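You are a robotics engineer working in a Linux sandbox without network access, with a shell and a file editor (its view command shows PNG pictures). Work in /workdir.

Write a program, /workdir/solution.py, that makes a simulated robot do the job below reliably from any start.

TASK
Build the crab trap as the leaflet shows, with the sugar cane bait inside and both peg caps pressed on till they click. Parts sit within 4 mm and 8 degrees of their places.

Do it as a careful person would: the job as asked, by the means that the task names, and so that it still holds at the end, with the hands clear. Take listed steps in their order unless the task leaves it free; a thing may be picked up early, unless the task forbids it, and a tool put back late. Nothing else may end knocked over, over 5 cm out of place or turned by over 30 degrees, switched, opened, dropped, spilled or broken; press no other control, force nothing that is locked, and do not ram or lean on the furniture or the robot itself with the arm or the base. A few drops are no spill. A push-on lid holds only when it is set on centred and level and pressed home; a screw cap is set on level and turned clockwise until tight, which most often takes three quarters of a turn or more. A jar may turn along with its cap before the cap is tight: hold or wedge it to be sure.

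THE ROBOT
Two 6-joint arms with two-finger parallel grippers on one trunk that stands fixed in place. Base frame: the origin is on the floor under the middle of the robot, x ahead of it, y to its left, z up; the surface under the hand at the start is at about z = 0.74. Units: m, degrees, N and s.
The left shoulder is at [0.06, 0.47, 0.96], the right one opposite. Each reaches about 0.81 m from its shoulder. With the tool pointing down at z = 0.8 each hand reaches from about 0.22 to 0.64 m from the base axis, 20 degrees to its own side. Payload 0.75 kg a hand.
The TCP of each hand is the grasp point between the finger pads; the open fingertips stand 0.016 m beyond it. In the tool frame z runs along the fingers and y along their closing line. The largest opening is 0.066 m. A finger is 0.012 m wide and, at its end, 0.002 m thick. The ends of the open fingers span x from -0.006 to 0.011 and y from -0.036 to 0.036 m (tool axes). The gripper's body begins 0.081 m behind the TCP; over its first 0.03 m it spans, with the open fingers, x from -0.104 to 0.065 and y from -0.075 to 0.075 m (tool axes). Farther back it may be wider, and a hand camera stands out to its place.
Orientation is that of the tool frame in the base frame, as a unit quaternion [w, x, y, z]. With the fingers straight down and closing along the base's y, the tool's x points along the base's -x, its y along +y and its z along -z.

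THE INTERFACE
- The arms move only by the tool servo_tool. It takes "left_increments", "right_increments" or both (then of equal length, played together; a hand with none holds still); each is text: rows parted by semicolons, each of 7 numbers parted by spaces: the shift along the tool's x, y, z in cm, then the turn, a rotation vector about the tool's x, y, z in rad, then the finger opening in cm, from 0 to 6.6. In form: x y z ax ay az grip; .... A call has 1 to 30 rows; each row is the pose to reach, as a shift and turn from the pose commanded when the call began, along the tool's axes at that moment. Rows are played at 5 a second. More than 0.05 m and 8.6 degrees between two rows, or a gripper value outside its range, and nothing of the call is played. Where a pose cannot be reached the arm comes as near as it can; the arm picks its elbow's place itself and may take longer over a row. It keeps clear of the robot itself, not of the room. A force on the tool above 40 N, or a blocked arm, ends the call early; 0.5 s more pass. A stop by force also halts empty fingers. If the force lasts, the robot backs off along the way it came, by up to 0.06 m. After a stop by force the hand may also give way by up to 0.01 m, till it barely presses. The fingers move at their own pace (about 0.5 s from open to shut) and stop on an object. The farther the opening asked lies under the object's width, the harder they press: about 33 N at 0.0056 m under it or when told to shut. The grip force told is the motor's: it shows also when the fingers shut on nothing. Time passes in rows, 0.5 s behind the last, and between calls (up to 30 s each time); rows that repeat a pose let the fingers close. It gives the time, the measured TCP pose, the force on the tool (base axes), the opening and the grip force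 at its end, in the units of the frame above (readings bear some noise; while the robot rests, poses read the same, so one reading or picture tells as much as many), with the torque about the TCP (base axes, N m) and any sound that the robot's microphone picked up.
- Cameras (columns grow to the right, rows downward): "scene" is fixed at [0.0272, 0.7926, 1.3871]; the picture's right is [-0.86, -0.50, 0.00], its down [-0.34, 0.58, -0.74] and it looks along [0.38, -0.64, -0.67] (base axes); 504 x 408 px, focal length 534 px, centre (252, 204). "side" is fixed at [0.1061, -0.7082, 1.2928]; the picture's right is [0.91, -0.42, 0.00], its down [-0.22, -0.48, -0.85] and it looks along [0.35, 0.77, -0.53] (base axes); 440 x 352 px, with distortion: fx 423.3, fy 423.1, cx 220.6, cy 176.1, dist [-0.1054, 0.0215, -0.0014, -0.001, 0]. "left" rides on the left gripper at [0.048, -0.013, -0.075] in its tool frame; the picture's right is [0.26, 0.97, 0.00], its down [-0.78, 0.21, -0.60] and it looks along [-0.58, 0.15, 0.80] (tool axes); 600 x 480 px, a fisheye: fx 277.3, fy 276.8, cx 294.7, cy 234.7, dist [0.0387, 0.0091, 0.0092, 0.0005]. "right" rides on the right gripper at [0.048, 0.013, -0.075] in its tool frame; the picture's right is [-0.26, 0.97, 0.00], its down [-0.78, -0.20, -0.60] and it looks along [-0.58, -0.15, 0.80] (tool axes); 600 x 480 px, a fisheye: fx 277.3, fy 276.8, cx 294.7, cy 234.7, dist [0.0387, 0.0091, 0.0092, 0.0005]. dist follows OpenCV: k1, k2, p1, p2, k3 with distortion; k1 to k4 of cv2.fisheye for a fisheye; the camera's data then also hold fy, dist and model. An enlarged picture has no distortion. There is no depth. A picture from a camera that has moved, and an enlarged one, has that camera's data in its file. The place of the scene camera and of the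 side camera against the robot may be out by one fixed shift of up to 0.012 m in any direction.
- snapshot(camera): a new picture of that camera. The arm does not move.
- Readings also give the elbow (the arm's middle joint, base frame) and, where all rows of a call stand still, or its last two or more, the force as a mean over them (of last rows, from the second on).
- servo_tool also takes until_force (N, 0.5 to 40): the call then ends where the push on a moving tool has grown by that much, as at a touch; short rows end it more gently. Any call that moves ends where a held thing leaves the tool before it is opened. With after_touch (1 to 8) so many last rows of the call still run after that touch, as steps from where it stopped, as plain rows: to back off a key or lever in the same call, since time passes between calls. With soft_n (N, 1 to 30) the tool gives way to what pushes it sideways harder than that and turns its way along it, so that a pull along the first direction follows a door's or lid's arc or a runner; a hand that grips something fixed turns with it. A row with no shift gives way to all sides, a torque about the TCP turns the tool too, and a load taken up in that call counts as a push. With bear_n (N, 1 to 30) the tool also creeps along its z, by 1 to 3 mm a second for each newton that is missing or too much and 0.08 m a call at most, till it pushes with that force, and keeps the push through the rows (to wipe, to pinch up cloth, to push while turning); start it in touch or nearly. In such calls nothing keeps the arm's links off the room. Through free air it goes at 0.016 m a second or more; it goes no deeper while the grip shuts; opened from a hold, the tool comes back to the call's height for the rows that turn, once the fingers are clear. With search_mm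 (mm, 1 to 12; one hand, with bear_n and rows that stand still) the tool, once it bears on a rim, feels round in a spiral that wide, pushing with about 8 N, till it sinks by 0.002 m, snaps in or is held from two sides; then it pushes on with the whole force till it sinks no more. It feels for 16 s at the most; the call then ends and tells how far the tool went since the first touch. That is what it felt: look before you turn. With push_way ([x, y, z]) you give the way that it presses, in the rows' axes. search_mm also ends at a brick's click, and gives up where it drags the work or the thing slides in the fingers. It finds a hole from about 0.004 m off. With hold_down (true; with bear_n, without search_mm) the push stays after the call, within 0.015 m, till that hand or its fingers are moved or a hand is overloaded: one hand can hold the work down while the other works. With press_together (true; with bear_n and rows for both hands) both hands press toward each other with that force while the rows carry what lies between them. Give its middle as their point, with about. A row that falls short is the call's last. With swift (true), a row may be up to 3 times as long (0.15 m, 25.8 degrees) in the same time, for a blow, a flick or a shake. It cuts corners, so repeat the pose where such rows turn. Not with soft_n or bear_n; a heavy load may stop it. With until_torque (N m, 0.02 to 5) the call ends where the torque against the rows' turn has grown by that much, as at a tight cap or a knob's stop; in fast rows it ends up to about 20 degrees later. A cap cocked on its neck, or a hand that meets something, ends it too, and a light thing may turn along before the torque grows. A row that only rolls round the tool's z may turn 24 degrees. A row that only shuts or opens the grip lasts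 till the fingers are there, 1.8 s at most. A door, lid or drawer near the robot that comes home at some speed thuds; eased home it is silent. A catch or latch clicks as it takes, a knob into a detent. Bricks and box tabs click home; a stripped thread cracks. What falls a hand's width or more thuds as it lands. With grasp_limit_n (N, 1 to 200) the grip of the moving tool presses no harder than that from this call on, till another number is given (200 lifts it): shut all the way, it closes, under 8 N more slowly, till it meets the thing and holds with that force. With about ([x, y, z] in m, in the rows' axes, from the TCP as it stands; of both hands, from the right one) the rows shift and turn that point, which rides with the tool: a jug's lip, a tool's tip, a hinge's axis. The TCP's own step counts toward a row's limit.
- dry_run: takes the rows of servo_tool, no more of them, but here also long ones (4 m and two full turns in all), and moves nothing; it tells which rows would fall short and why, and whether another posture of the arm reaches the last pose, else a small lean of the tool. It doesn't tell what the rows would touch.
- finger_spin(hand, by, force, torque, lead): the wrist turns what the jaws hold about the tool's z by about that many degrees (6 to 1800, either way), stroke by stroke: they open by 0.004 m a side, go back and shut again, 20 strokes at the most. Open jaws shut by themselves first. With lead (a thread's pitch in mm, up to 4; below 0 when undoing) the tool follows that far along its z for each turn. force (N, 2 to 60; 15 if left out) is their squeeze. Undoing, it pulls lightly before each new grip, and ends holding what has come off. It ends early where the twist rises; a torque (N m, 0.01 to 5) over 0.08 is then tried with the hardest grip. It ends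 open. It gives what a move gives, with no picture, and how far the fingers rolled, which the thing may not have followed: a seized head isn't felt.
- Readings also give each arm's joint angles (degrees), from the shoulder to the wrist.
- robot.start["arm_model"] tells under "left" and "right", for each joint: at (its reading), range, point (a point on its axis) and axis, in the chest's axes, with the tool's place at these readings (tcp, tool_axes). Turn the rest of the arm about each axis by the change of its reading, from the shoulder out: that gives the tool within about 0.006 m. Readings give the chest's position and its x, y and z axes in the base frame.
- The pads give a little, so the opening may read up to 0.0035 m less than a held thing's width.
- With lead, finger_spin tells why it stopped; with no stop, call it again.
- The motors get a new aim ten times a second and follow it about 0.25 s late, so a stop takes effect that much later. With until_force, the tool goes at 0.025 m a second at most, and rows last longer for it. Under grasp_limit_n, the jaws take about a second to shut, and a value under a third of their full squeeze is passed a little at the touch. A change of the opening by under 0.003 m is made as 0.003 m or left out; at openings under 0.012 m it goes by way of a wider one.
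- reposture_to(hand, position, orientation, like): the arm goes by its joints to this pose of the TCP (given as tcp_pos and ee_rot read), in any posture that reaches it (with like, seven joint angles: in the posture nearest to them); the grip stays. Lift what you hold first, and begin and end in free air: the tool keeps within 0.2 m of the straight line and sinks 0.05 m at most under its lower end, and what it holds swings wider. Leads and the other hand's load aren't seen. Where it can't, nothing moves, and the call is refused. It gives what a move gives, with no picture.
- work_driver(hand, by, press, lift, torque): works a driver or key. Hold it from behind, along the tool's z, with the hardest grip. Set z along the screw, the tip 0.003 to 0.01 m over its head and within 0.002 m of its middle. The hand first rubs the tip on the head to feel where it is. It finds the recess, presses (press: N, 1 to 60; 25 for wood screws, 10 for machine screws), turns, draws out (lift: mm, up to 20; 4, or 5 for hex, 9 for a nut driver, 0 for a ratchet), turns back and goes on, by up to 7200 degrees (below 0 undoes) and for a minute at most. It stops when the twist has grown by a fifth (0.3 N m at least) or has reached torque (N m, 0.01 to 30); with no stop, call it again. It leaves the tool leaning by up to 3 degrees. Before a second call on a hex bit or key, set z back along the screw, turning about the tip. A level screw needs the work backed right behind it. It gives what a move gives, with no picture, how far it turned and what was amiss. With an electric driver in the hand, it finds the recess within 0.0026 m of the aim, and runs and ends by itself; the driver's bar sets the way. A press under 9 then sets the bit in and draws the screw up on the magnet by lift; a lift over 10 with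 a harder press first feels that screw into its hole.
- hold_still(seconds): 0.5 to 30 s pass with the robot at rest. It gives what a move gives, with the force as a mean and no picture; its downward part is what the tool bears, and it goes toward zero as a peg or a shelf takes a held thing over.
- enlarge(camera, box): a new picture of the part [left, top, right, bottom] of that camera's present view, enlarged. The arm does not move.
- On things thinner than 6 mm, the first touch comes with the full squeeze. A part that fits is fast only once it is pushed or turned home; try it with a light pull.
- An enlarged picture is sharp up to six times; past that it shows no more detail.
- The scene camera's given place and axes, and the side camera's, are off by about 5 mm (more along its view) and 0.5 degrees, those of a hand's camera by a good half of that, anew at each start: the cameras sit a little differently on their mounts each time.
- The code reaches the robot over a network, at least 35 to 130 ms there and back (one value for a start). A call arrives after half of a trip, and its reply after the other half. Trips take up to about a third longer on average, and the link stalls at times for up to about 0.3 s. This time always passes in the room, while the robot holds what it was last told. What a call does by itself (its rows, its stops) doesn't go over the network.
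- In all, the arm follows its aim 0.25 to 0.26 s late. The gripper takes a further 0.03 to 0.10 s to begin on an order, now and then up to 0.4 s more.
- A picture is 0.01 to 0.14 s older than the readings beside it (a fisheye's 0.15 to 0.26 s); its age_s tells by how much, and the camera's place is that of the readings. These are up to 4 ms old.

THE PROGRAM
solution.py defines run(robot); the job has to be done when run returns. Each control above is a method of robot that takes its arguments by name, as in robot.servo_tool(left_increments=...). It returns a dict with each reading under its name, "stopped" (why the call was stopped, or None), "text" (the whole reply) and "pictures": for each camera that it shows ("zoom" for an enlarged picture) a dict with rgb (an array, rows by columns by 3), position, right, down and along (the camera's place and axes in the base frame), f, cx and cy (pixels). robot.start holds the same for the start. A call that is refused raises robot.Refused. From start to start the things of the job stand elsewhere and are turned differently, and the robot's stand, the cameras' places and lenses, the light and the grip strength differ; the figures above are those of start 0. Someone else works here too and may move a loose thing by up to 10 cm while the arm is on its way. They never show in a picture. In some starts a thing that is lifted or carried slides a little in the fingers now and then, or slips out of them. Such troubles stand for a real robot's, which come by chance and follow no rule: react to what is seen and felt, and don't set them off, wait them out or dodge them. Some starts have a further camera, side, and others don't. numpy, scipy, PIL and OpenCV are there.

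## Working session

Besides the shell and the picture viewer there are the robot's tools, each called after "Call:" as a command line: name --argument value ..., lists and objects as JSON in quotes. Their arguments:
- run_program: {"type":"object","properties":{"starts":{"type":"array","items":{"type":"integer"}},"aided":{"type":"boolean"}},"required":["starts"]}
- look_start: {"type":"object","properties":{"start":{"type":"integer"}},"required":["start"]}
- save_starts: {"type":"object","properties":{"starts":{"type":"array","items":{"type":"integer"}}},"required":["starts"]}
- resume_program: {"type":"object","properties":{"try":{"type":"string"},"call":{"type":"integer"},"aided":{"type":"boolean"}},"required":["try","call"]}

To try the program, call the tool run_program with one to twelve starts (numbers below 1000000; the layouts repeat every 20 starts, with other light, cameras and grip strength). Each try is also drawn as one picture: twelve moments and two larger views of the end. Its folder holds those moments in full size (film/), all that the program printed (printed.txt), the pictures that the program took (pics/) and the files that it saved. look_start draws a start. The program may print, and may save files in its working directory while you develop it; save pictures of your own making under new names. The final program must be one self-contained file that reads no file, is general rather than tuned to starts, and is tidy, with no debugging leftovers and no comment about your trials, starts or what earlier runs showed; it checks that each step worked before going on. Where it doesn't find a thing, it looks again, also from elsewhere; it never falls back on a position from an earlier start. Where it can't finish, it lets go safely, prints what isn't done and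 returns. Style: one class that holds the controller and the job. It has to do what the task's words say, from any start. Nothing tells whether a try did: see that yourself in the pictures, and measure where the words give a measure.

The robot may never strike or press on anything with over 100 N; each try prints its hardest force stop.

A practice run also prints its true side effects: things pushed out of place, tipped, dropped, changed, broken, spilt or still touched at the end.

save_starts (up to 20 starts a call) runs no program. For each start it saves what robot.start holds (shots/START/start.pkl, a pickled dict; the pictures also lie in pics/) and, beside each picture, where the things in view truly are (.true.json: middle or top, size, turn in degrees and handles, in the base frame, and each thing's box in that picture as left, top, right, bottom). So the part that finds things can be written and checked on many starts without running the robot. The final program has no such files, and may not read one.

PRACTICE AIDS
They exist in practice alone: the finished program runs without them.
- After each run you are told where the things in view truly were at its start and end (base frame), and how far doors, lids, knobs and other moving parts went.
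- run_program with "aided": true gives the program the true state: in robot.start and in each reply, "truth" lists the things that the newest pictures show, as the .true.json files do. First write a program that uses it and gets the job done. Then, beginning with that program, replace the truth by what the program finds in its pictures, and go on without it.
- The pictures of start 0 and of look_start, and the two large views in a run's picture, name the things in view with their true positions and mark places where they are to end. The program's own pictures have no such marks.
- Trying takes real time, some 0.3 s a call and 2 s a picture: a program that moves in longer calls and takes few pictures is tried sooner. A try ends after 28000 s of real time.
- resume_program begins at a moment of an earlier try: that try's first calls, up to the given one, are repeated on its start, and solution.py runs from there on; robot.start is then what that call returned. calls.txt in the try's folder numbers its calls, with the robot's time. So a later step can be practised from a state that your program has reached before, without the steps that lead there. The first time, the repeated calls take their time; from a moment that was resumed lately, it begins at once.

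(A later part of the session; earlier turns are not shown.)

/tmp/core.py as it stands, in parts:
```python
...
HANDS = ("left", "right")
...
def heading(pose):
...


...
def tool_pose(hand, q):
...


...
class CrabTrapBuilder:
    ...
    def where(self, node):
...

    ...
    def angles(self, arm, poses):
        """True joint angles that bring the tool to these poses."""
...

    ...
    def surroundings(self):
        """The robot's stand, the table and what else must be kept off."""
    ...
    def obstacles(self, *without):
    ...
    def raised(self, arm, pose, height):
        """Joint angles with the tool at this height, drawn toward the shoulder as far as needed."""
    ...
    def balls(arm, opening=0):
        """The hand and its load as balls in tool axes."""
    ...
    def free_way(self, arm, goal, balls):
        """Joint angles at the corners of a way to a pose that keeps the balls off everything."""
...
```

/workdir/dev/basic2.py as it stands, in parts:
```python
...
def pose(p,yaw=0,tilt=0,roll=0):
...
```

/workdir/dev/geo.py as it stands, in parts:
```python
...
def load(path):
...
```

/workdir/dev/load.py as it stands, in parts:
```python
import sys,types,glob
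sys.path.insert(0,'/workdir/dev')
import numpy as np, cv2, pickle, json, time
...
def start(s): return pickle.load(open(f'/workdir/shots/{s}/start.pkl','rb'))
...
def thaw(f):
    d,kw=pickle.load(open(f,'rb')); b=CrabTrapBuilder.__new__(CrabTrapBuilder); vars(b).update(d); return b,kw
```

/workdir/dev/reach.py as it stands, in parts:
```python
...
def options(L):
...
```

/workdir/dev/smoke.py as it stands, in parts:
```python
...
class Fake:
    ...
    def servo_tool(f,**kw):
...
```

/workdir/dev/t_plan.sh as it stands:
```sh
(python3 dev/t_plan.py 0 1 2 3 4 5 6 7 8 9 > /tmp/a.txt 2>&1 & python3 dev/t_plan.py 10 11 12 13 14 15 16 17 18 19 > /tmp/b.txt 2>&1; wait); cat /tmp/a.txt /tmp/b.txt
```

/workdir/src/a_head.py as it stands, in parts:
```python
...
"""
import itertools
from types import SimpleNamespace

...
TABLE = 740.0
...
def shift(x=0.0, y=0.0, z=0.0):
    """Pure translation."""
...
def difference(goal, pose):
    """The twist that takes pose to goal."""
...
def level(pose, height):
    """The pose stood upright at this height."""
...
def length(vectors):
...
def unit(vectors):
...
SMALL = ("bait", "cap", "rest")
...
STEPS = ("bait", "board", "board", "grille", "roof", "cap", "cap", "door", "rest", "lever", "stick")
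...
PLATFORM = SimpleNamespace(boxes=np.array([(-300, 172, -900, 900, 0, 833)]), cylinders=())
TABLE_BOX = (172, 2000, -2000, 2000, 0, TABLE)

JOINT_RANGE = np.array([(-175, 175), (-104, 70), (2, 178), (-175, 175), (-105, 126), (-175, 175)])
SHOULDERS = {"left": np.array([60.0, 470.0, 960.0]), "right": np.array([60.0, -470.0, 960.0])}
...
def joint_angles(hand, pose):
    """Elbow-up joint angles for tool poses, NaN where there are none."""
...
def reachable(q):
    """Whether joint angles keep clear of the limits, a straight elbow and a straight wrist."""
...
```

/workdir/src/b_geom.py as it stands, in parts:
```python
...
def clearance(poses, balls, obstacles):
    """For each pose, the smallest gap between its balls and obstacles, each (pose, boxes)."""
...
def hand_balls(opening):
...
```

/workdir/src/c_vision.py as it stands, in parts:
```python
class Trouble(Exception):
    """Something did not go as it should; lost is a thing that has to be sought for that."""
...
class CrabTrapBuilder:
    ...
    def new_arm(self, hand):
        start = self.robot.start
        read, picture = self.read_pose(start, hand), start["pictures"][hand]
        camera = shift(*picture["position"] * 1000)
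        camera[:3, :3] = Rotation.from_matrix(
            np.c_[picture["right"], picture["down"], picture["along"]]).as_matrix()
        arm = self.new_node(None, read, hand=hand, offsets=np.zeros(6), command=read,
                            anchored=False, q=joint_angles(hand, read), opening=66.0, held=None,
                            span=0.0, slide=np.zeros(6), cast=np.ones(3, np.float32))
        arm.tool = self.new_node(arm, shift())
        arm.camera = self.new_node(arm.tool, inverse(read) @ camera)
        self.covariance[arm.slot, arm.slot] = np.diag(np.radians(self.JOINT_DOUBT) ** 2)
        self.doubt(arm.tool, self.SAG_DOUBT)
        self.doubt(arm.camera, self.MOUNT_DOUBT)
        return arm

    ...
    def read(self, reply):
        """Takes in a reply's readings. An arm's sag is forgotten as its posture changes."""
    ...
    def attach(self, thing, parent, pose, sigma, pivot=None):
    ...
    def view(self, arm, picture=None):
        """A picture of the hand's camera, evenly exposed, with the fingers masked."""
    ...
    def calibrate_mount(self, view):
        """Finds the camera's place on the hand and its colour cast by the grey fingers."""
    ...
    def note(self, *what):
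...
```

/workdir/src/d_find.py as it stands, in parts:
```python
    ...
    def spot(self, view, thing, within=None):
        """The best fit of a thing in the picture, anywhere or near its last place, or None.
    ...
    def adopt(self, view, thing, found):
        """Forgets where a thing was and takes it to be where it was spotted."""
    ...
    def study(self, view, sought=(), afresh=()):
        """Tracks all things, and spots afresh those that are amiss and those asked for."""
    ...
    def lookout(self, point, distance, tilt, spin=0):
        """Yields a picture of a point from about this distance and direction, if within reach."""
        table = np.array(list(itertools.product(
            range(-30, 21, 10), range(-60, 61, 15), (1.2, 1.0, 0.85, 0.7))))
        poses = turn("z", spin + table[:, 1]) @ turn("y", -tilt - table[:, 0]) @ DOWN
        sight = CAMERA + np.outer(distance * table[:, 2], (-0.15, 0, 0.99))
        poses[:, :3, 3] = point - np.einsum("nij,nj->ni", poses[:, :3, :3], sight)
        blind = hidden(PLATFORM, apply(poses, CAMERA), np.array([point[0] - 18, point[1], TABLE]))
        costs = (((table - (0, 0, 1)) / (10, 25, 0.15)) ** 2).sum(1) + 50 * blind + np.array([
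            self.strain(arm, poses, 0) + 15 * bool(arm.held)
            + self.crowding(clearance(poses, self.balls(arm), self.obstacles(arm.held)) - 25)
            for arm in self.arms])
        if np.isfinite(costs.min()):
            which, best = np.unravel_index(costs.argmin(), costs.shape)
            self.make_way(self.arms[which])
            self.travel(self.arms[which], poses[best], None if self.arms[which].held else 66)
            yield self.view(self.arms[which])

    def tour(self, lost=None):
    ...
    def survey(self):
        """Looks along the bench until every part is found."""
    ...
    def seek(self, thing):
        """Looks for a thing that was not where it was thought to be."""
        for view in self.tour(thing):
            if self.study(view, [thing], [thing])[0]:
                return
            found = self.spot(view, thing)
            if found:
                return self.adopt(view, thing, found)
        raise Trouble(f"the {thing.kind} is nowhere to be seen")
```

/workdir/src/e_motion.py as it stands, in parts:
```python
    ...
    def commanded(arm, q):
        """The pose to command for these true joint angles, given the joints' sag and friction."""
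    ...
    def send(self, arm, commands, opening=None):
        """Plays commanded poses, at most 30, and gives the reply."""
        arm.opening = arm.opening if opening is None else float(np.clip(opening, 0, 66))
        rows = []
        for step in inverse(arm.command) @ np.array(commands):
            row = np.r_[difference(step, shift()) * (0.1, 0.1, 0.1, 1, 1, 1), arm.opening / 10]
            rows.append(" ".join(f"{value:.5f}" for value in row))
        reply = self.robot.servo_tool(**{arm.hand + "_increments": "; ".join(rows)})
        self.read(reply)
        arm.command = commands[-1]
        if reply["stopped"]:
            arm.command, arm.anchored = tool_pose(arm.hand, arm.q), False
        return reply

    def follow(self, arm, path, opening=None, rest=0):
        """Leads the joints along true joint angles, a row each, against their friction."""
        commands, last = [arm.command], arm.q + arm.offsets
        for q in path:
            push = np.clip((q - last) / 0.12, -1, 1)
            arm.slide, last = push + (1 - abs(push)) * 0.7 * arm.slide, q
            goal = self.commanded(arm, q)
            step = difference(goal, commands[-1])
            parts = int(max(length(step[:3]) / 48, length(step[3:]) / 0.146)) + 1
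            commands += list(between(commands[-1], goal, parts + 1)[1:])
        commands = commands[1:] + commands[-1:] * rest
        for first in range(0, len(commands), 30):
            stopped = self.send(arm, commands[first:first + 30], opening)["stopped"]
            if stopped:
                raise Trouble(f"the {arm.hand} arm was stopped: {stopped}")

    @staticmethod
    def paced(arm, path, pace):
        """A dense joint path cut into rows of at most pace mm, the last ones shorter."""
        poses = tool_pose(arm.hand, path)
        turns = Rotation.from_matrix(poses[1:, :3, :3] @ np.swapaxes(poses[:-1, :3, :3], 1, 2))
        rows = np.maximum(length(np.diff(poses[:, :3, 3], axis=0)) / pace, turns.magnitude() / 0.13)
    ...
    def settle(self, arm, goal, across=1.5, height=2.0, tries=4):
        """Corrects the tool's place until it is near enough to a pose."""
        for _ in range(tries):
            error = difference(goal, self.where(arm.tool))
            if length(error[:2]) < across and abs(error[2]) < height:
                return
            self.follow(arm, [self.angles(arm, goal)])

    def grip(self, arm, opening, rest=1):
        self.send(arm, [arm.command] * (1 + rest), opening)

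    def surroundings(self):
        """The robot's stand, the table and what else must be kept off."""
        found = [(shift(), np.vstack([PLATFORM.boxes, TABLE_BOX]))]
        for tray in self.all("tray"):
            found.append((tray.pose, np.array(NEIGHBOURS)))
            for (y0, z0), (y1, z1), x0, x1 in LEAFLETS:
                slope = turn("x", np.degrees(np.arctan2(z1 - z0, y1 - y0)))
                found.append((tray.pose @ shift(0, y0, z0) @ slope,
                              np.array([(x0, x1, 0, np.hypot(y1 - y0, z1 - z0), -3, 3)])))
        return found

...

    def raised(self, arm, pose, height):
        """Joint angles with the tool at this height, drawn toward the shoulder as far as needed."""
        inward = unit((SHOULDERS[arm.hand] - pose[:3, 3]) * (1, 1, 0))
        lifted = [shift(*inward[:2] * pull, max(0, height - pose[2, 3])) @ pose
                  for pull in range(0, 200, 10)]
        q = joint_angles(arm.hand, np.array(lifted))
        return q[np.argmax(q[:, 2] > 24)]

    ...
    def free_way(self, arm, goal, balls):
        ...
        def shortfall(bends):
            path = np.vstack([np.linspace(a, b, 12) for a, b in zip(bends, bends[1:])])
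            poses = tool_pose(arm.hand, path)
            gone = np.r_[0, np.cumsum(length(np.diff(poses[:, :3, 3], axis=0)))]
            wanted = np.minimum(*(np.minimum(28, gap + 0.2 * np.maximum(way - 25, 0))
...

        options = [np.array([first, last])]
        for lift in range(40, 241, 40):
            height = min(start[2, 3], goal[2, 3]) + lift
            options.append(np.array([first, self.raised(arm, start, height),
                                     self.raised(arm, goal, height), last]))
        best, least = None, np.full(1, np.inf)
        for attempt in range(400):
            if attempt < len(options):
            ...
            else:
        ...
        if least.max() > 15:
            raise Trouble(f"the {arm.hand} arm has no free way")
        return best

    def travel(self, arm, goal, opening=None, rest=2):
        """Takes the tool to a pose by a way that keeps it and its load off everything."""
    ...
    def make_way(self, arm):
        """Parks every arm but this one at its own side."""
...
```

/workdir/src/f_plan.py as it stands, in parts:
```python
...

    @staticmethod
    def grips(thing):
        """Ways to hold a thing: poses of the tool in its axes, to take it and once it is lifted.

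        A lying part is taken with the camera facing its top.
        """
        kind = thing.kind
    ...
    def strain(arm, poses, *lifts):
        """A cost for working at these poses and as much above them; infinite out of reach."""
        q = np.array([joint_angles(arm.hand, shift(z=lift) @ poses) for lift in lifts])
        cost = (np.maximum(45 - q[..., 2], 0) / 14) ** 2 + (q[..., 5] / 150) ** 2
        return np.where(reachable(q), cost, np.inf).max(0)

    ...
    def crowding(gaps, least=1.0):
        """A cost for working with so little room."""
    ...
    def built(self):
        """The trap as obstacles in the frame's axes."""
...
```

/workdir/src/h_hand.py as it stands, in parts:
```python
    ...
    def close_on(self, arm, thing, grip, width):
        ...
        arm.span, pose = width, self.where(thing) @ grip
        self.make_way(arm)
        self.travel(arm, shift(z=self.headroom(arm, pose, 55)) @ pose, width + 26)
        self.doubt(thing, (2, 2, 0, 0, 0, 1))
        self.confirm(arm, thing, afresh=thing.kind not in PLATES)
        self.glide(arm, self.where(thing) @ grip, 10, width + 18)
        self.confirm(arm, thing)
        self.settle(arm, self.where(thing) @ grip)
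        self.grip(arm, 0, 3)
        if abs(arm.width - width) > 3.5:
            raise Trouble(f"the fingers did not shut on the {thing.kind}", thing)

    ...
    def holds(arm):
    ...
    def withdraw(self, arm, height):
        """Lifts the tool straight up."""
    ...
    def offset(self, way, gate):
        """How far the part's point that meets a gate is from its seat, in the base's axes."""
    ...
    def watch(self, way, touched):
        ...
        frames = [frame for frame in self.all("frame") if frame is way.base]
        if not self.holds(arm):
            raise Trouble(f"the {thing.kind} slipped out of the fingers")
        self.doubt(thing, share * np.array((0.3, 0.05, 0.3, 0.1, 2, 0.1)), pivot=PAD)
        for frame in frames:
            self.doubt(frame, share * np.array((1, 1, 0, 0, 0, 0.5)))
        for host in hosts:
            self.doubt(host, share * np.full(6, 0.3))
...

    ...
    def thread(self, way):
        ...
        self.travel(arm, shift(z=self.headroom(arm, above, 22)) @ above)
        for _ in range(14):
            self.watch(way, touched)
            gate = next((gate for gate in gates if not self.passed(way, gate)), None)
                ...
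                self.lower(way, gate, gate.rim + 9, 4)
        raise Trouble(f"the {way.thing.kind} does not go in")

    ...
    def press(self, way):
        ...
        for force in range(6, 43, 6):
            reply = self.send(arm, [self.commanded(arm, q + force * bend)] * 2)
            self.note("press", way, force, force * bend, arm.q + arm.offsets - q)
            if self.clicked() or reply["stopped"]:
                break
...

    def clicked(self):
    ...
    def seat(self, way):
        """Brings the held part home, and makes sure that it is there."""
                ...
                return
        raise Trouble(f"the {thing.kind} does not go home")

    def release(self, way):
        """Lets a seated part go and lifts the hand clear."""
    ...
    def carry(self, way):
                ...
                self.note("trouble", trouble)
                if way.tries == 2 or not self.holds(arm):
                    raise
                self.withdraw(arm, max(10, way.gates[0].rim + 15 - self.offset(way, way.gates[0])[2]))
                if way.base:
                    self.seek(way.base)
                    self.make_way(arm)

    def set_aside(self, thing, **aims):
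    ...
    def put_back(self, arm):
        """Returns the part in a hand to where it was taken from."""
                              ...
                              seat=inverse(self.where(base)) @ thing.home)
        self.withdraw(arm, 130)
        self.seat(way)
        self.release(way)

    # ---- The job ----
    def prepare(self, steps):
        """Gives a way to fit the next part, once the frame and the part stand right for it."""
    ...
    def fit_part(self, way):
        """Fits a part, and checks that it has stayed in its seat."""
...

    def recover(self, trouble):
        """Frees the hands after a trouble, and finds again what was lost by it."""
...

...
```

View /tmp/a.png

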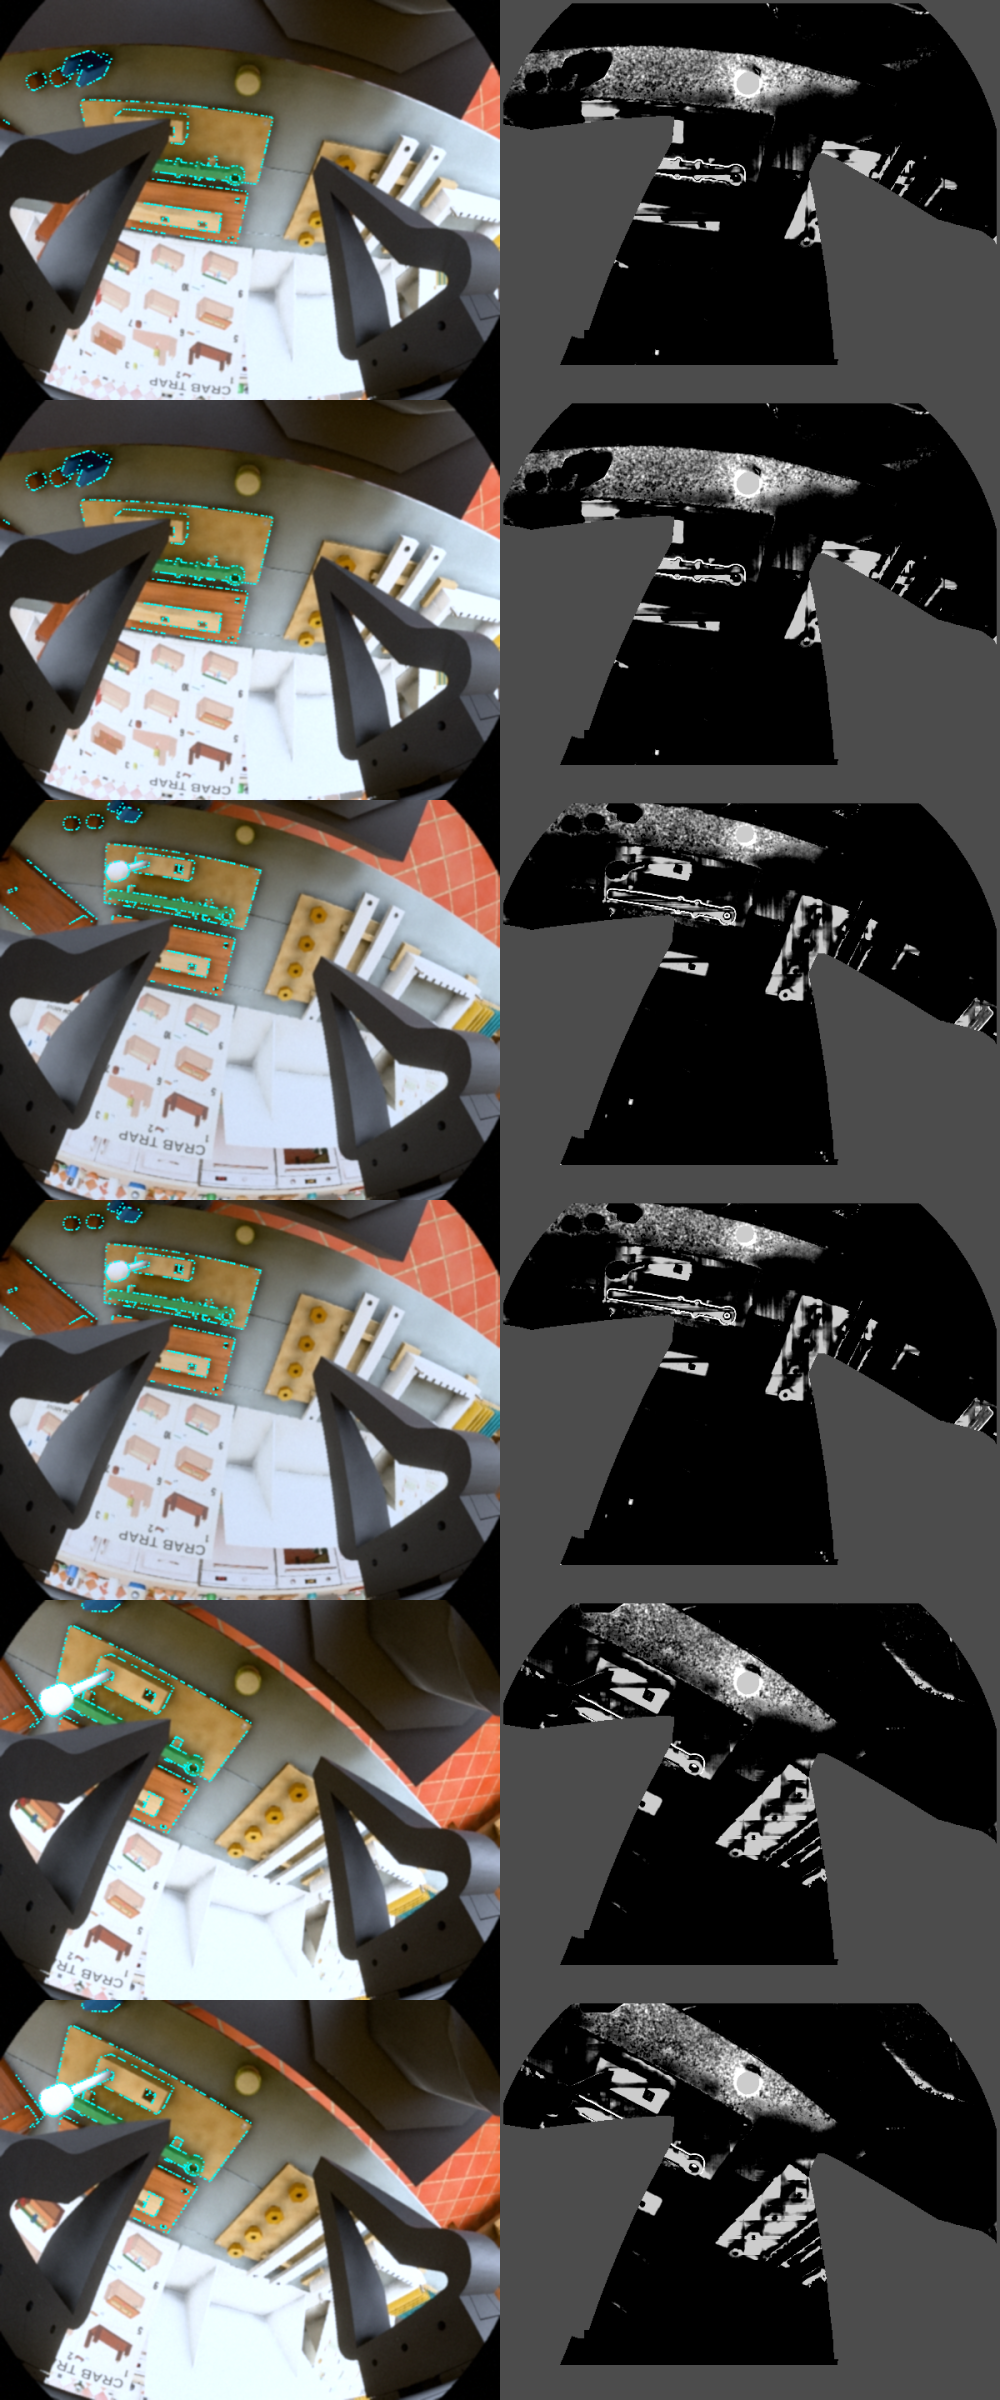

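```bash
cd /workdir; python3 dev/mont.py /tmp/b.png 3 620 runs/022_start8/look_0{120,175,177,181,285,290}.jpg; python3 - <<'E'
import cv2; im=cv2.imread('/tmp/b.png'); import numpy as np; cv2.imwrite('/tmp/b.png',np.vstack([im[:465],im[620:1085]]))
E
```

```text
(no output)
```

View /tmp/b.png

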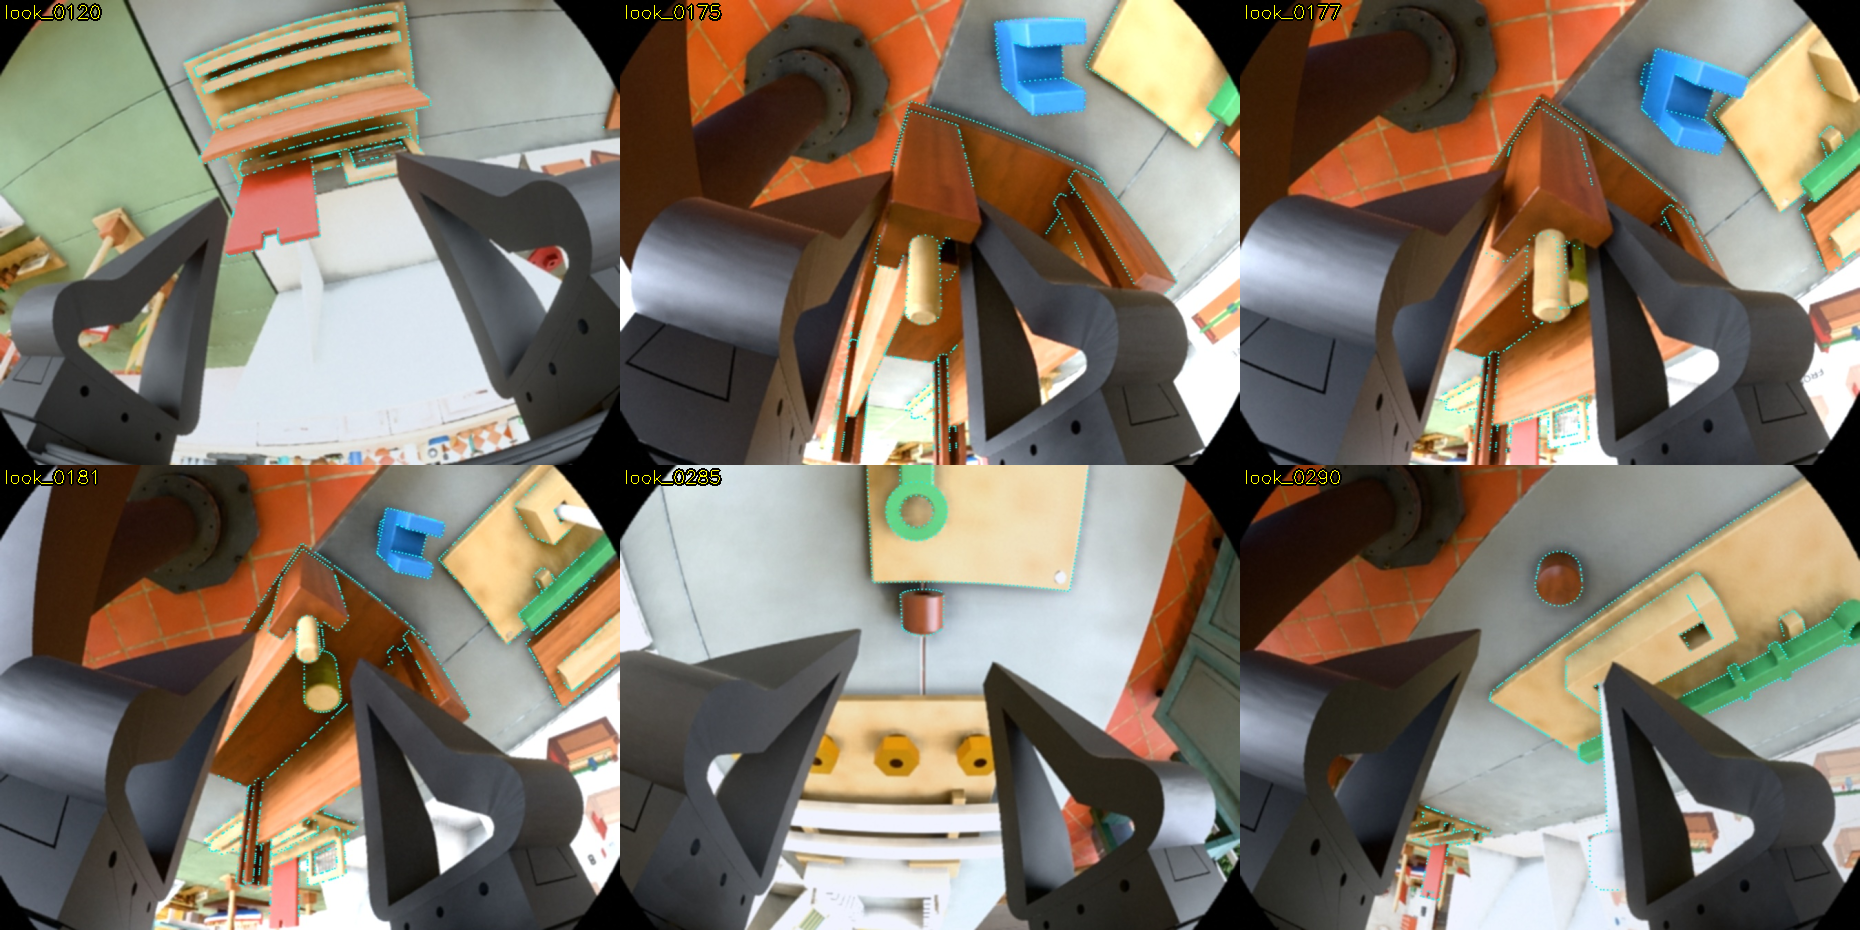

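```bash
cd /workdir; ls runs/*/travel_*; cat > /tmp/t.py <<'E'
import sys; sys.path.insert(0,'/workdir/dev')
from load import *
for f in sorted(glob.glob('/workdir/runs/02[0-2]*/travel_*')):
    b,kw=thaw(f); arm=b.arms[HANDS.index(kw['hand'])]; g=kw['goal']; s=b.where(arm.tool)
    if 'start13' in f: continue
    print(f[-30:],arm.hand,arm.held and arm.held.kind,'from',s[:3,3].round(),round(heading(s)),'to',g[:3,3].round(),round(heading(g)),'q',(arm.q+arm.offsets).round(),b.angles(arm,g).round())
    b.note=lambda *a:print('   ',a[2:])
    for i in range(3):
        try: r=b.free_way(arm,g,b.balls(arm))
        except Trouble as e: pass
E
python3 /tmp/t.py
```

```text
runs/022_start3/travel_0184.pkl
uns/022_start3/travel_0184.pkl right grille from [ 463. -130.  857.] -90 to [226.  17. 949.] -89 q [ 40.  41.  66.  -0.  74. -49.] [ 71.  34.  60.  -0.  86. -20.]
    (399, np.float64(31.257526391561242), array([16.01, 22.14]))
    (399, np.float64(31.257526391561242), array([16.01, 22.14]))
    (399, np.float64(31.257526391561242), array([16.01, 22.14]))
```

```bash
cd /workdir; cat >> /tmp/t.py <<'E'
    balls=b.balls(arm); obs=b.obstacles(arm.held); first=arm.q+arm.offsets; last=b.angles(arm,g)
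    for lift in (80,120,160,200,240):
        h=min(s[2,3],g[2,3])+lift; B=np.array([first,b.raised(arm,s,h),b.raised(arm,g,h),last]); path=np.vstack([np.linspace(a,c,12) for a,c in zip(B,B[1:])]); P=tool_pose(arm.hand,path)
        G=np.array([clearance(P,balls,[o]) for o in obs]); i,j=np.unravel_index(G.argmin(),G.shape); print(lift,B[1:3].round(),G.min(0).round()[::2],i,P[j,:3,3].round())
    print([t.kind for t in b.things if t is not arm.held],len(b.surroundings()))
E
python3 /tmp/t.py
```

```text
uns/022_start3/travel_0184.pkl right grille from [ 463. -130.  857.] -90 to [226.  17. 949.] -89 q [ 40.  41.  66.  -0.  74. -49.] [ 71.  34.  60.  -0.  86. -20.]
    (399, np.float64(31.257526391561242), array([16.01, 22.14]))
    (399, np.float64(31.257526391561242), array([16.01, 22.14]))
    (399, np.float64(31.257526391561242), array([16.01, 22.14]))
80 [[ 40.  37.  58.   0.  85. -50.]
 [ 71.  34.  62.  -0.  85. -20.]] [ 15.   6.  -2. -11. -18.  -4.   3.  18.  38.  41.  43.  27.  22.  22.  22.  23.  23.  23.] 3 [ 464. -129.  916.]
120 [[ 40.  37.  50.   0.  93. -50.]
 [ 71.  33.  57.  -0.  90. -20.]] [ 15.   1. -12. -12.  10.  31.  34.  37.  60.  60.  60.  53.  50.  45.  40.  35.  30.  25.] 3 [ 466. -126.  912.]
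160 [[ 40.  39.  40.   0. 102. -50.]
 [ 71.  34.  48.  -0.  98. -20.]] [ 15.  -5. -15.  10.  28.  39.  46.  60.  60.  60.  60.  60.  60.  60.  60.  54.  41.  29.] 3 [ 469. -123.  916.]
200 [[ 40.  39.  31.   0. 110. -50.]
 [ 71.  38.  34.  -0. 109. -20.]] [ 15. -10.  -3.  25.  38.  60.  60.  60.  60.  60.  60.  60.  60.  60.  60.  60.  53.  33.] 3 [ 470. -123.  912.]
240 [[ 40.  38.  25.   0. 117. -50.]
 [ 71.  36.  29.  -0. 116. -20.]] [ 15. -15.  12.  33.  58.  60.  60.  60.  60.  60.  60.  60.  60.  60.  60.  60.  60.  37.] 3 [ 469. -124.  902.]
['tray', 'frame', 'roof', 'lever', 'stick', 'rest', 'bait', 'cap', 'rack', 'board', 'board', 'cap', 'door'] 7
```

```bash
cd /workdir; python3 - <<'E'
def sub(p,a,b):
    s=open(p).read(); assert s.count(a)==1,(p,a,s.count(a)); open(p,'w').write(s.replace(a,b))
sub('src/a_head.py','import itertools\n','import contextlib\nimport itertools\n')
sub('src/a_head.py','TABLE_BOX = (172, 2000, -2000, 2000, 0, TABLE)\n','''TABLE_BOX = (172, 2000, -2000, 2000, 0, TABLE)
PLATFORM_GUARD = (0, 20, 0, 0, 0, 8)  # The arms keep this much off the robot by themselves.
''')
sub('src/e_motion.py','np.vstack([PLATFORM.boxes, TABLE_BOX])','np.vstack([PLATFORM.boxes + PLATFORM_GUARD, TABLE_BOX])')
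sub('src/c_vision.py','span=0.0, slide=np.zeros(6), cast=np.ones(3, np.float32))','span=0.0, slide=np.zeros(6), cast=np.ones(3, np.float32), setbacks=[])')
sub('src/e_motion.py','''        """Plays commanded poses, at most 30, and gives the reply."""''','''        """Plays commanded poses, at most 30; tells why they were not all reached, if so."""''')
sub('src/e_motion.py','''        reply = self.robot.servo_tool(**{arm.hand + "_increments": "; ".join(rows)})
        self.read(reply)
        arm.command = commands[-1]
        if reply["stopped"]:
            arm.command, arm.anchored = tool_pose(arm.hand, arm.q), False
        return reply
''','''        reply = self.robot.servo_tool(**{arm.hand + "_increments": "; ".join(rows)})
        self.read(reply)
        short = next((reply[key] for key in reply if "out of reach" in key), None)
        arm.command = commands[-1]
        if reply["stopped"]:
            arm.command, arm.anchored = tool_pose(arm.hand, arm.q), False
        elif short:
            arm.command, arm.anchored = self.commanded(arm, arm.q + arm.offsets), False
        return reply["stopped"] or short
''')
sub('src/e_motion.py','''            stopped = self.send(arm, commands[first:first + 30], opening)["stopped"]
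            if stopped:
                raise Trouble(f"the {arm.hand} arm was stopped: {stopped}")''','''            stopped = self.send(arm, commands[first:first + 30], opening)
            if stopped:
                raise self.setback(arm, f"the {arm.hand} arm was stopped: {stopped}")

    def setback(self, arm, message, lost=None):
        """A trouble with an arm's present pose, which plans will avoid from now on."""
        arm.setbacks.append(self.where(arm.tool))
        arm.anchored = False
        return Trouble(message, lost)''')
sub('src/e_motion.py','''            self.follow(arm, [self.angles(arm, goal)])

''','''            self.follow(arm, [self.angles(arm, goal)])
        if length(difference(goal, self.where(arm.tool))[:3]) > 3:
            arm.anchored = False

''')
sub('src/e_motion.py','''    def raised(self, arm, pose, height):
        """Joint angles with the tool at this height, drawn toward the shoulder as far as needed."""
        inward = unit((SHOULDERS[arm.hand] - pose[:3, 3]) * (1, 1, 0))
        lifted = [shift(*inward[:2] * pull, max(0, height - pose[2, 3])) @ pose
                  for pull in range(0, 200, 10)]''','''    @staticmethod
    def raised(arm, pose, height, back):
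        """Joint angles with the tool at this height, drawn back at least so far to the shoulder."""
        inward = unit((SHOULDERS[arm.hand] - pose[:3, 3]) * (1, 1, 0))
        lifted = [shift(*inward[:2] * pull, max(0, height - pose[2, 3])) @ pose
                  for pull in range(back, 200, 10)]''')
sub('src/e_motion.py','''        for lift in range(40, 241, 40):
            height = min(start[2, 3], goal[2, 3]) + lift
            options.append(np.array([first, self.raised(arm, start, height),
                                     self.raised(arm, goal, height), last]))
        best, least = None, np.full(1, np.inf)
        for attempt in range(400):''','''        for out, back, lift in itertools.product((0, 70), (0, 70), range(40, 241, 40)):
            height = min(start[2, 3], goal[2, 3]) + lift
            options.append(np.array([first, self.raised(arm, start, height, out),
                                     self.raised(arm, goal, height, back), last]))
        best, least = None, np.full(1, np.inf)
        for attempt in range(500):''')
sub('src/e_motion.py','''            path = np.vstack([np.linspace(a, b, 12) for a, b in zip(bends, bends[1:])])
''','''            count = 48 // (len(bends) - 1)
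            path = np.vstack([np.linspace(a, b, count) for a, b in zip(bends, bends[1:])])
''')
sub('src/e_motion.py','''            raise Trouble(f"the {arm.hand} arm has no free way")''','''            arm.setbacks.append(goal)
            raise Trouble(f"the {arm.hand} arm has no free way")''')
sub('src/f_plan.py','''        q = np.array([joint_angles(arm.hand, shift(z=lift) @ poses) for lift in lifts])
        cost = (np.maximum(45 - q[..., 2], 0) / 14) ** 2 + (q[..., 5] / 150) ** 2
''','''        poses = np.array([shift(z=lift) @ poses for lift in lifts])
        q = joint_angles(arm.hand, poses)
        cost = (np.maximum(45 - q[..., 2], 0) / 14) ** 2 + (q[..., 5] / 150) ** 2
        for setback in arm.setbacks:
            cost += 3 * np.exp(-(((poses - setback) / (0.7, 0.7, 0.7, 60)) ** 2).sum((-1, -2)))
''')
sub('src/d_find.py','''            self.make_way(self.arms[which])
            self.travel(self.arms[which], poses[best], None if self.arms[which].held else 66)
            yield self.view(self.arms[which])
''','''            arm = self.arms[which]
            with contextlib.suppress(Trouble):
                self.make_way(arm)
                self.travel(arm, poses[best], None if arm.held else 66)
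            yield self.view(arm)
''')
sub('src/d_find.py','''            if self.study(view, [thing], [thing])[0]:
                return
            found = self.spot(view, thing)
            if found:
                return self.adopt(view, thing, found)
        raise Trouble(f"the {thing.kind} is nowhere to be seen")''','''            if self.study(view, [thing], [thing])[0] and thing.kind not in SMALL:
                return
            found = self.spot(view, thing)
            if found:
                return self.adopt(view, thing, found)
        raise Trouble(f"the {thing.kind} is nowhere to be seen", thing)''')
sub('src/h_hand.py','''raise Trouble(f"the fingers did not shut on the {thing.kind}", thing)''','''raise self.setback(arm, f"the fingers did not shut on the {thing.kind}", thing)''')
sub('src/h_hand.py','''raise Trouble(f"the {way.thing.kind} does not go in")''','''raise self.setback(arm, f"the {way.thing.kind} does not go in")''')
sub('src/h_hand.py','''raise Trouble(f"the {thing.kind} does not go home")''','''raise self.setback(way.arm, f"the {thing.kind} does not go home")''')
sub('src/h_hand.py','''        for _ in range(14):
            self.watch''','''        for _ in range(5 + 4 * len(gates)):
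            self.watch''')
sub('src/h_hand.py','''            reply = self.send(arm, [self.commanded(arm, q + force * bend)] * 2)''','''            stopped = self.send(arm, [self.commanded(arm, q + force * bend)] * 2)''')
sub('src/h_hand.py','''if self.clicked() or reply["stopped"]:''','''if self.clicked() or stopped:''')
sub('src/h_hand.py','''                self.withdraw(arm, max(10, way.gates[0].rim + 15 - self.offset(way, way.gates[0])[2]))
                if way.base:
                    self.seek(way.base)
                    self.make_way(arm)
''','''                self.lift_out(way)
                if way.base:
                    self.seek(way.base)
                    self.make_way(arm)

    def lift_out(self, way):
        """Draws the held part back through its gates, if it has come that far."""
        x, y, z = self.offset(way, way.gates[0])
        if np.hypot(x, y) < 40:
            self.withdraw(way.arm, max(10, way.gates[0].rim + 15 - z))
''')
sub('src/h_hand.py','''                if way.tries == 2 or not self.holds(arm):
                    raise
                self.lift_out(way)
''','''                if not self.holds(arm):
                    raise
                self.lift_out(way)
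                if way.tries == 2:
                    raise
''')
sub('src/h_hand.py','''        self.withdraw(arm, 130)
        self.seat(way)
        self.release(way)
''','''        self.make_way(arm)
        try:
            self.seat(way)
        except Trouble:
            if not self.holds(arm) or length(self.offset(way, gate)) > gate.rim + 12:
                raise
        self.release(way)
''')
s=open('src/h_hand.py').read(); s=s[:s.index('    def recover(self, trouble):')]
s+='''    def free_hands(self):
        """Puts back what the hands hold and lifts them clear; gives a part that has fallen."""
        fallen = None
        for arm in self.arms:
            if self.holds(arm):
                self.put_back(arm)
                continue
            if arm.held:
                fallen, arm.held = arm.held, None
                self.attach(fallen, None, level(self.where(fallen), TABLE), (9, 9, 0.05, 0.02, 0.02, 9))
            if self.where(arm.tool)[2, 3] < TABLE + 200:
                self.grip(arm, max(arm.opening, arm.width + 12), 2)
                self.withdraw(arm, 45)
        return fallen

    def do_step(self, steps):
        """Does the first of these steps, trying anew after each trouble."""
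        lost = None
        for attempt in range(8):
            try:
                if attempt:
                    lost = self.free_hands() or lost
                if lost:
                    self.seek(lost)
                lost = None
                return self.fit_part(self.prepare(steps))
            except Trouble as trouble:
                self.note("trouble", trouble)
                lost = trouble.lost or lost
                if attempt == 7:
                    raise

    def build(self):
        """Does the whole job, or as much of it as can be done."""
        steps = list(STEPS)
        try:
            for arm in self.arms:
                self.calibrate_mount(self.view(arm, self.robot.start["pictures"][arm.hand]))
            self.survey()
            while steps:
                self.do_step(steps)
                steps.pop(0)
            print("The crab trap is built.")
        except (Trouble, self.robot.Refused) as trouble:
            print(f"Stopped, because {trouble}. Not fitted: {', '.join(steps)}.")
            with contextlib.suppress(Trouble, self.robot.Refused):
                self.free_hands()
        with contextlib.suppress(Trouble, self.robot.Refused):
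            self.make_way(None)

'''
open('src/h_hand.py','w').write(s)
sub('dev/load.py',"vars(b).update(d); return b,kw","vars(b).update(d); [vars(a).setdefault('setbacks',[]) for a in b.arms]; return b,kw")
E
sed -i '/balls=b.balls(arm); obs/,$d' /tmp/t.py; python3 /tmp/t.py; bash dev/t_plan.sh 2>&1 | cut -c1-330
```

```text
uns/022_start3/travel_0184.pkl right grille from [ 463. -130.  857.] -90 to [226.  17. 949.] -89 q [ 40.  41.  66.  -0.  74. -49.] [ 71.  34.  60.  -0.  86. -20.]
    (30, np.float64(0.7697651357199184), array([16.01, 22.14]))
    (25, np.float64(0.6589025351373721), array([16.01, 22.14]))
    (28, np.float64(0.6589025351373721), array([16.01, 22.14]))
0 6s baL1 DRAG(r5 402,-8,19>354,-8,3 L0.3) boR2B boR2B grR1 roL2 caL3 caL3 doR6 reL1 leL2 stL3
1 8s LAY(bait l 303,325>275,512 w24 c8) ASIDE(bait l 275,512>290,-93 w24 c12) baR1 DRAG(l19 362,44,122>290,-64,-94 L0.6) boR1A boR2A grR2 roL2 caL3 caL3 doR4 reL1 leL2 stL3
2 8s baL2 ASIDE(cap l 393,132>360,177 w21 c4) DRAG(r16 561,34,-94>393,-14,-94 L0.4) boR1A boR1A DRAG(l13 393,-14,-94>453,22,-14 L0.9) grR6 roL2 caL3 caL3 doR10 reL2 leL4 stL3
3 10s baL1 DRAG(l14 377,99,-81>317,15,-177 L0.6) boR1A boR2A grR2 roL2 caL3 caL4 doR5 reL2 !!! there is no place for the frame within reach
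4 13s baL1 DRAG(l16 432,103,-83>324,7,5 L0.4) boR2B boR2B DRAG(r4 324,7,5>348,43,-11 L0.2) grR1 roL2 caL4 caL5 DRAG(r4 348,43,-11>324,67,-35 L0.6) doR4 !!! there is no place for the frame within reach
5 6s baL1 DRAG(r7 411,-12,-28>339,-24,-68 L0.4) boR1A boR2A grR2 roL1 caL3 caL3 doR4 reL1 leL1 stL2
6 10s baL1 DRAG(l20 509,132,-95>341,48,-95 L0.9) boR1A boR3A DRAG(l19 341,48,-95>425,72,1 L0.7) grR7 roL2 caL3 caL3 DRAG(l10 425,72,1>389,132,-63 L0.9) doR5 reL1 leL2 stL2
7 8s baL1 DRAG(l8 423,-9,-80>339,-21,-64 L0.8) boR1A boR2A grR2 roL1 caL3 caL3 doR4 DRAG(r2 339,-21,-64>351,-21,-72 L1.1) ASIDE(rest l 271,123>485,217 w28 c13) reL1 leL1 stL2
8 11s baL1 DRAG(l26 510,146,-84>330,-10,92 L0.5) DRAG(r4 330,-10,92>330,-46,92 L0.4) boR1B boR2B grR6 roL2 caL6 LAY(cap l 435,550>515,555 w20 c7) ASIDE(cap l 515,555>535,532 w21 c35) caL9 doR6 reL1 leL2 stL5
9 7s baL3 ASIDE(cap r 266,-2>260,-108 w21 c4) DRAG(l11 430,98,177>334,26,121 L0.4) boR2A boR3B grR1 roL2 caR3 caL5 doR6 reL2 leL2 stL3
10 9s baL2 ASIDE(cap l 345,23>435,32 w21 c5) DRAG(l5 365,-82,-6>329,-58,-22 L0.6) boR2A boR2A grR2 roL2 caL3 caL5 doR4 reL5 leL2 stL3
11 6s baL2 DRAG(l13 315,61,80>339,-11,-8 L0.5) boR2A boR3B grR1 roL2 caL3 caL5 doR8 reL1 leL2 stL2
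12 8s baL1 DRAG(l8 334,83,0>322,-1,-8 L1.0) boR2A boR3B DRAG(l2 322,-1,-8>334,-1,-16 L0.0) grR1 roL2 caL4 caL5 doR5 reL1 leL3 stL2
13 9s baL3 DRAG(l9 382,40,58>322,-20,-6 L0.6) boR2A boR2B DRAG(r3 322,-20,-6>346,4,-14 L0.7) grR1 roL2 caL4 caL6 doR9 !!! there is no place for the frame within reach
14 8s baL1 ASIDE(cap r 334,-87>275,-158 w21 c4) DRAG(l8 437,-6,-89>365,-18,-57 L0.5) boR1A boR3A grR2 roL1 caR3 caL3 doR4 reL1 leL2 stL2
15 10s baL3 DRAG(l16 511,92,163>391,20,-93 L0.5) boR1A DRAG(l32 391,20,-93>379,44,91 L0.6) boR6A grR25 roL2 caL3 caL6 DRAG(l16 379,44,91>475,140,-13 L0.6) DRAG(l8 475,140,-13>427,128,-69 L0.5) doR6 reL1 leL2 stL2
16 6s baR2 DRAG(r7 474,-82,9>402,-22,-7 L0.4) boR2B boR3B grR1 roL2 caL4 caL4 doR6 reL2 leL4 stL3
17 6s baL1 ASIDE(cap l 335,191>260,227 w21 c4) DRAG(l14 436,81,-93>352,21,3 L0.5) boR2B boR3B grR1 roL2 caL3 caL3 doR6 reL1 leL2 stL2
18 6s baL2 ASIDE(cap l 421,149>310,197 w21 c4) DRAG(r23 533,93,-97>329,-75,-89 L0.5) boR1A boR2A grR3 roL2 caL3 caL3 doR4 reL1 leL3 stL3
19 10s baL1 ASIDE(rest l 306,116>270,167 w28 c2) DRAG(r12 418,103,85>334,19,5 L0.5) boR2B boR3B grR2 roL2 caL3 caL5 DRAG(l3 334,19,5>334,43,-11 L1.3) doR6 reL1 leL2 stL2
```

```bash
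cd /workdir; cat > dev/ed.py <<'E'
def sub(p,a,b):
    p='/workdir/'+p; s=open(p).read(); assert s.count(a)==1,(p,a,s.count(a)); open(p,'w').write(s.replace(a,b))
def cut(p,a,z,b):
    p='/workdir/'+p; s=open(p).read(); assert s.count(a)==1,(p,a,s.count(a)); i=s.index(a); j=s.index(z,i) if z else len(s); open(p,'w').write(s[:i]+b+s[j:])
E
python3 - <<'E'
import sys; sys.path.insert(0,'dev')
from ed import *
sub('src/a_head.py','PLATFORM_GUARD = (0, 20, 0, 0, 0, 8)  # The arms keep this much off the robot by themselves.\n','')
sub('src/e_motion.py','PLATFORM.boxes + PLATFORM_GUARD','PLATFORM.boxes')
cut('src/f_plan.py','    @staticmethod\n    def strain(','    @staticmethod\n    def crowding','''    def strain(self, arm, poses, *lifts):
        """A cost for working at these poses and as much above them; infinite out of reach.

        The robot keeps its hand off its own platform as though the fingers were wide open.
        """
        poses = np.array([shift(z=lift) @ poses for lift in lifts])
        q = joint_angles(arm.hand, poses)
        cost = (np.maximum(45 - q[..., 2], 0) / 14) ** 2 + (q[..., 5] / 150) ** 2
        cost[~reachable(q)] = np.inf
        for setback in arm.setbacks:
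            cost += 3 * np.exp(-(((poses - setback) / (0.7, 0.7, 0.7, 60)) ** 2).sum((-1, -2)))
        near = np.isfinite(cost) & (poses[..., 0, 3] < 290) & (poses[..., 2, 3] < 880)
        cost[near] += self.crowding(
            clearance(poses[near], hand_balls(66), [(shift(), PLATFORM.boxes)]) - 6)
        return cost.max(0)

''')
E
sed -i 's/print(s,.%.0fs.%(time.time()-t0),. ..join(out),flush=True)/import re; print(s,"%.0fs"%(time.time()-t0),re.sub(r"DRAG\\((\\w+) .*?>(.*?) L.*?\\)",r"D(\\1 \\2)"," ".join(out)),flush=True)/' dev/t_plan.py; bash dev/t_plan.sh 2>&1 | cut -c1-230
```

```text
0 5s baL1 D(r4 366,-8,-5) boR2A boR3B grR1 roL2 caL3 caL3 doR5 reL1 leL2 stL3
1 7s LAY(bait l 303,325>240,462 w24 c8) ASIDE(bait l 240,462>290,-93 w24 c12) baR1 D(l19 290,-64,-94) boR1A boR2A grR2 roL2 caL3 caL3 doR4 reL1 leL2 stL3
2 9s baL2 ASIDE(cap l 393,132>360,177 w21 c4) D(r16 393,-14,-94) boR1A boR1A D(l13 453,22,-14) grR6 roL2 caL3 caL3 doR10 reL2 leL4 stL3
3 6s baL1 D(l14 317,15,-177) boR1A boR2A grR2 roL2 caL3 caL4 doR4 reL2 !!! there is no place for the frame within reach
4 12s baL1 D(l11 348,55,-19) boR2A D(l4 348,19,5) boR3B grR1 roL2 caL4 caL4 D(r8 324,79,-43) doR4 !!! there is no place for the frame within reach
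5 6s baL1 D(r7 339,-24,-68) boR1A boR2A grR2 roL1 caL3 caL3 doR4 reL1 leL1 stL2
6 7s baL1 D(l20 341,48,-95) boR1A boR3A D(l19 425,72,1) grR7 roL2 caL3 caL3 D(l10 389,132,-63) doR5 reL1 leL2 stL2
7 9s baL1 D(l8 339,-21,-64) boR1A boR2A grR2 roL1 caL3 caL3 doR4 D(r2 351,-21,-72) ASIDE(rest l 271,123>485,217 w28 c13) reL1 leL1 stL2
8 11s baL1 D(l26 330,-10,92) D(r4 330,-46,92) boR1B boR2B grR6 roL2 caL6 LAY(cap l 435,550>515,555 w20 c7) ASIDE(cap l 515,555>535,532 w21 c35) caL9 doR6 reL1 leL2 stL5
9 8s baL3 ASIDE(cap r 266,-2>275,-168 w21 c4) D(l11 334,26,121) boR2A boR3B grR1 roL2 caR3 caL5 doR6 reL2 leL2 stL3
10 5s baL2 D(r6 329,-70,-38) boR1A boR2A grR1 roL2 caL4 caL5 doR4 reR6 leL3 stL3
11 9s baL2 D(r13 351,-23,-8) boR2A boR2B grR1 roL2 caL3 caL5 D(r4 339,13,-24) doR5 reL1 leL2 stL2
12 8s baL1 D(l8 346,-1,0) boR2A boR2B grR2 roL2 caL4 caL4 D(r5 334,23,-32) doR4 reL1 leL3 stL2
13 9s baL2 D(r9 358,-20,-6) boR2A boR2B grR1 roL2 caL4 caL4 D(r7 334,28,-46) doR4 ASIDE(rest l 207,240>435,222 w28 c14) reL1 leL2 stL2
14 8s baL1 ASIDE(cap r 334,-87>275,-158 w21 c4) D(l8 365,-18,-57) boR1A boR3A grR2 roL1 caL3 caR3 doR4 reL1 leL2 stL2
15 9s baL3 D(l16 391,20,-93) boR1A D(l32 379,44,91) boR6A grR25 roL2 caL3 caL6 D(l16 475,140,-13) D(l8 427,128,-69) doR6 reL1 leL2 stL2
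16 3s baR2 D(r7 402,-22,-7) boR2B boR3B grR1 roL2 caL4 caL4 doR6 reL2 leL4 stL3
17 6s baL1 ASIDE(cap l 335,191>260,227 w21 c4) D(l14 352,21,3) boR2B boR3B grR1 roL2 caL3 caL3 doR6 reL1 leL2 stL2
18 7s baL2 ASIDE(cap l 421,149>310,197 w21 c4) D(r23 329,-75,-89) boR1A boR2A grR3 roL2 caL3 caL3 doR4 reL1 leL3 stL3
19 11s baL1 ASIDE(rest l 306,116>270,167 w28 c2) D(r13 346,7,5) boR2B boR2B grR2 roL2 caL3 caL5 D(r4 334,43,-11) doR6 reL1 leL2 stL2
```

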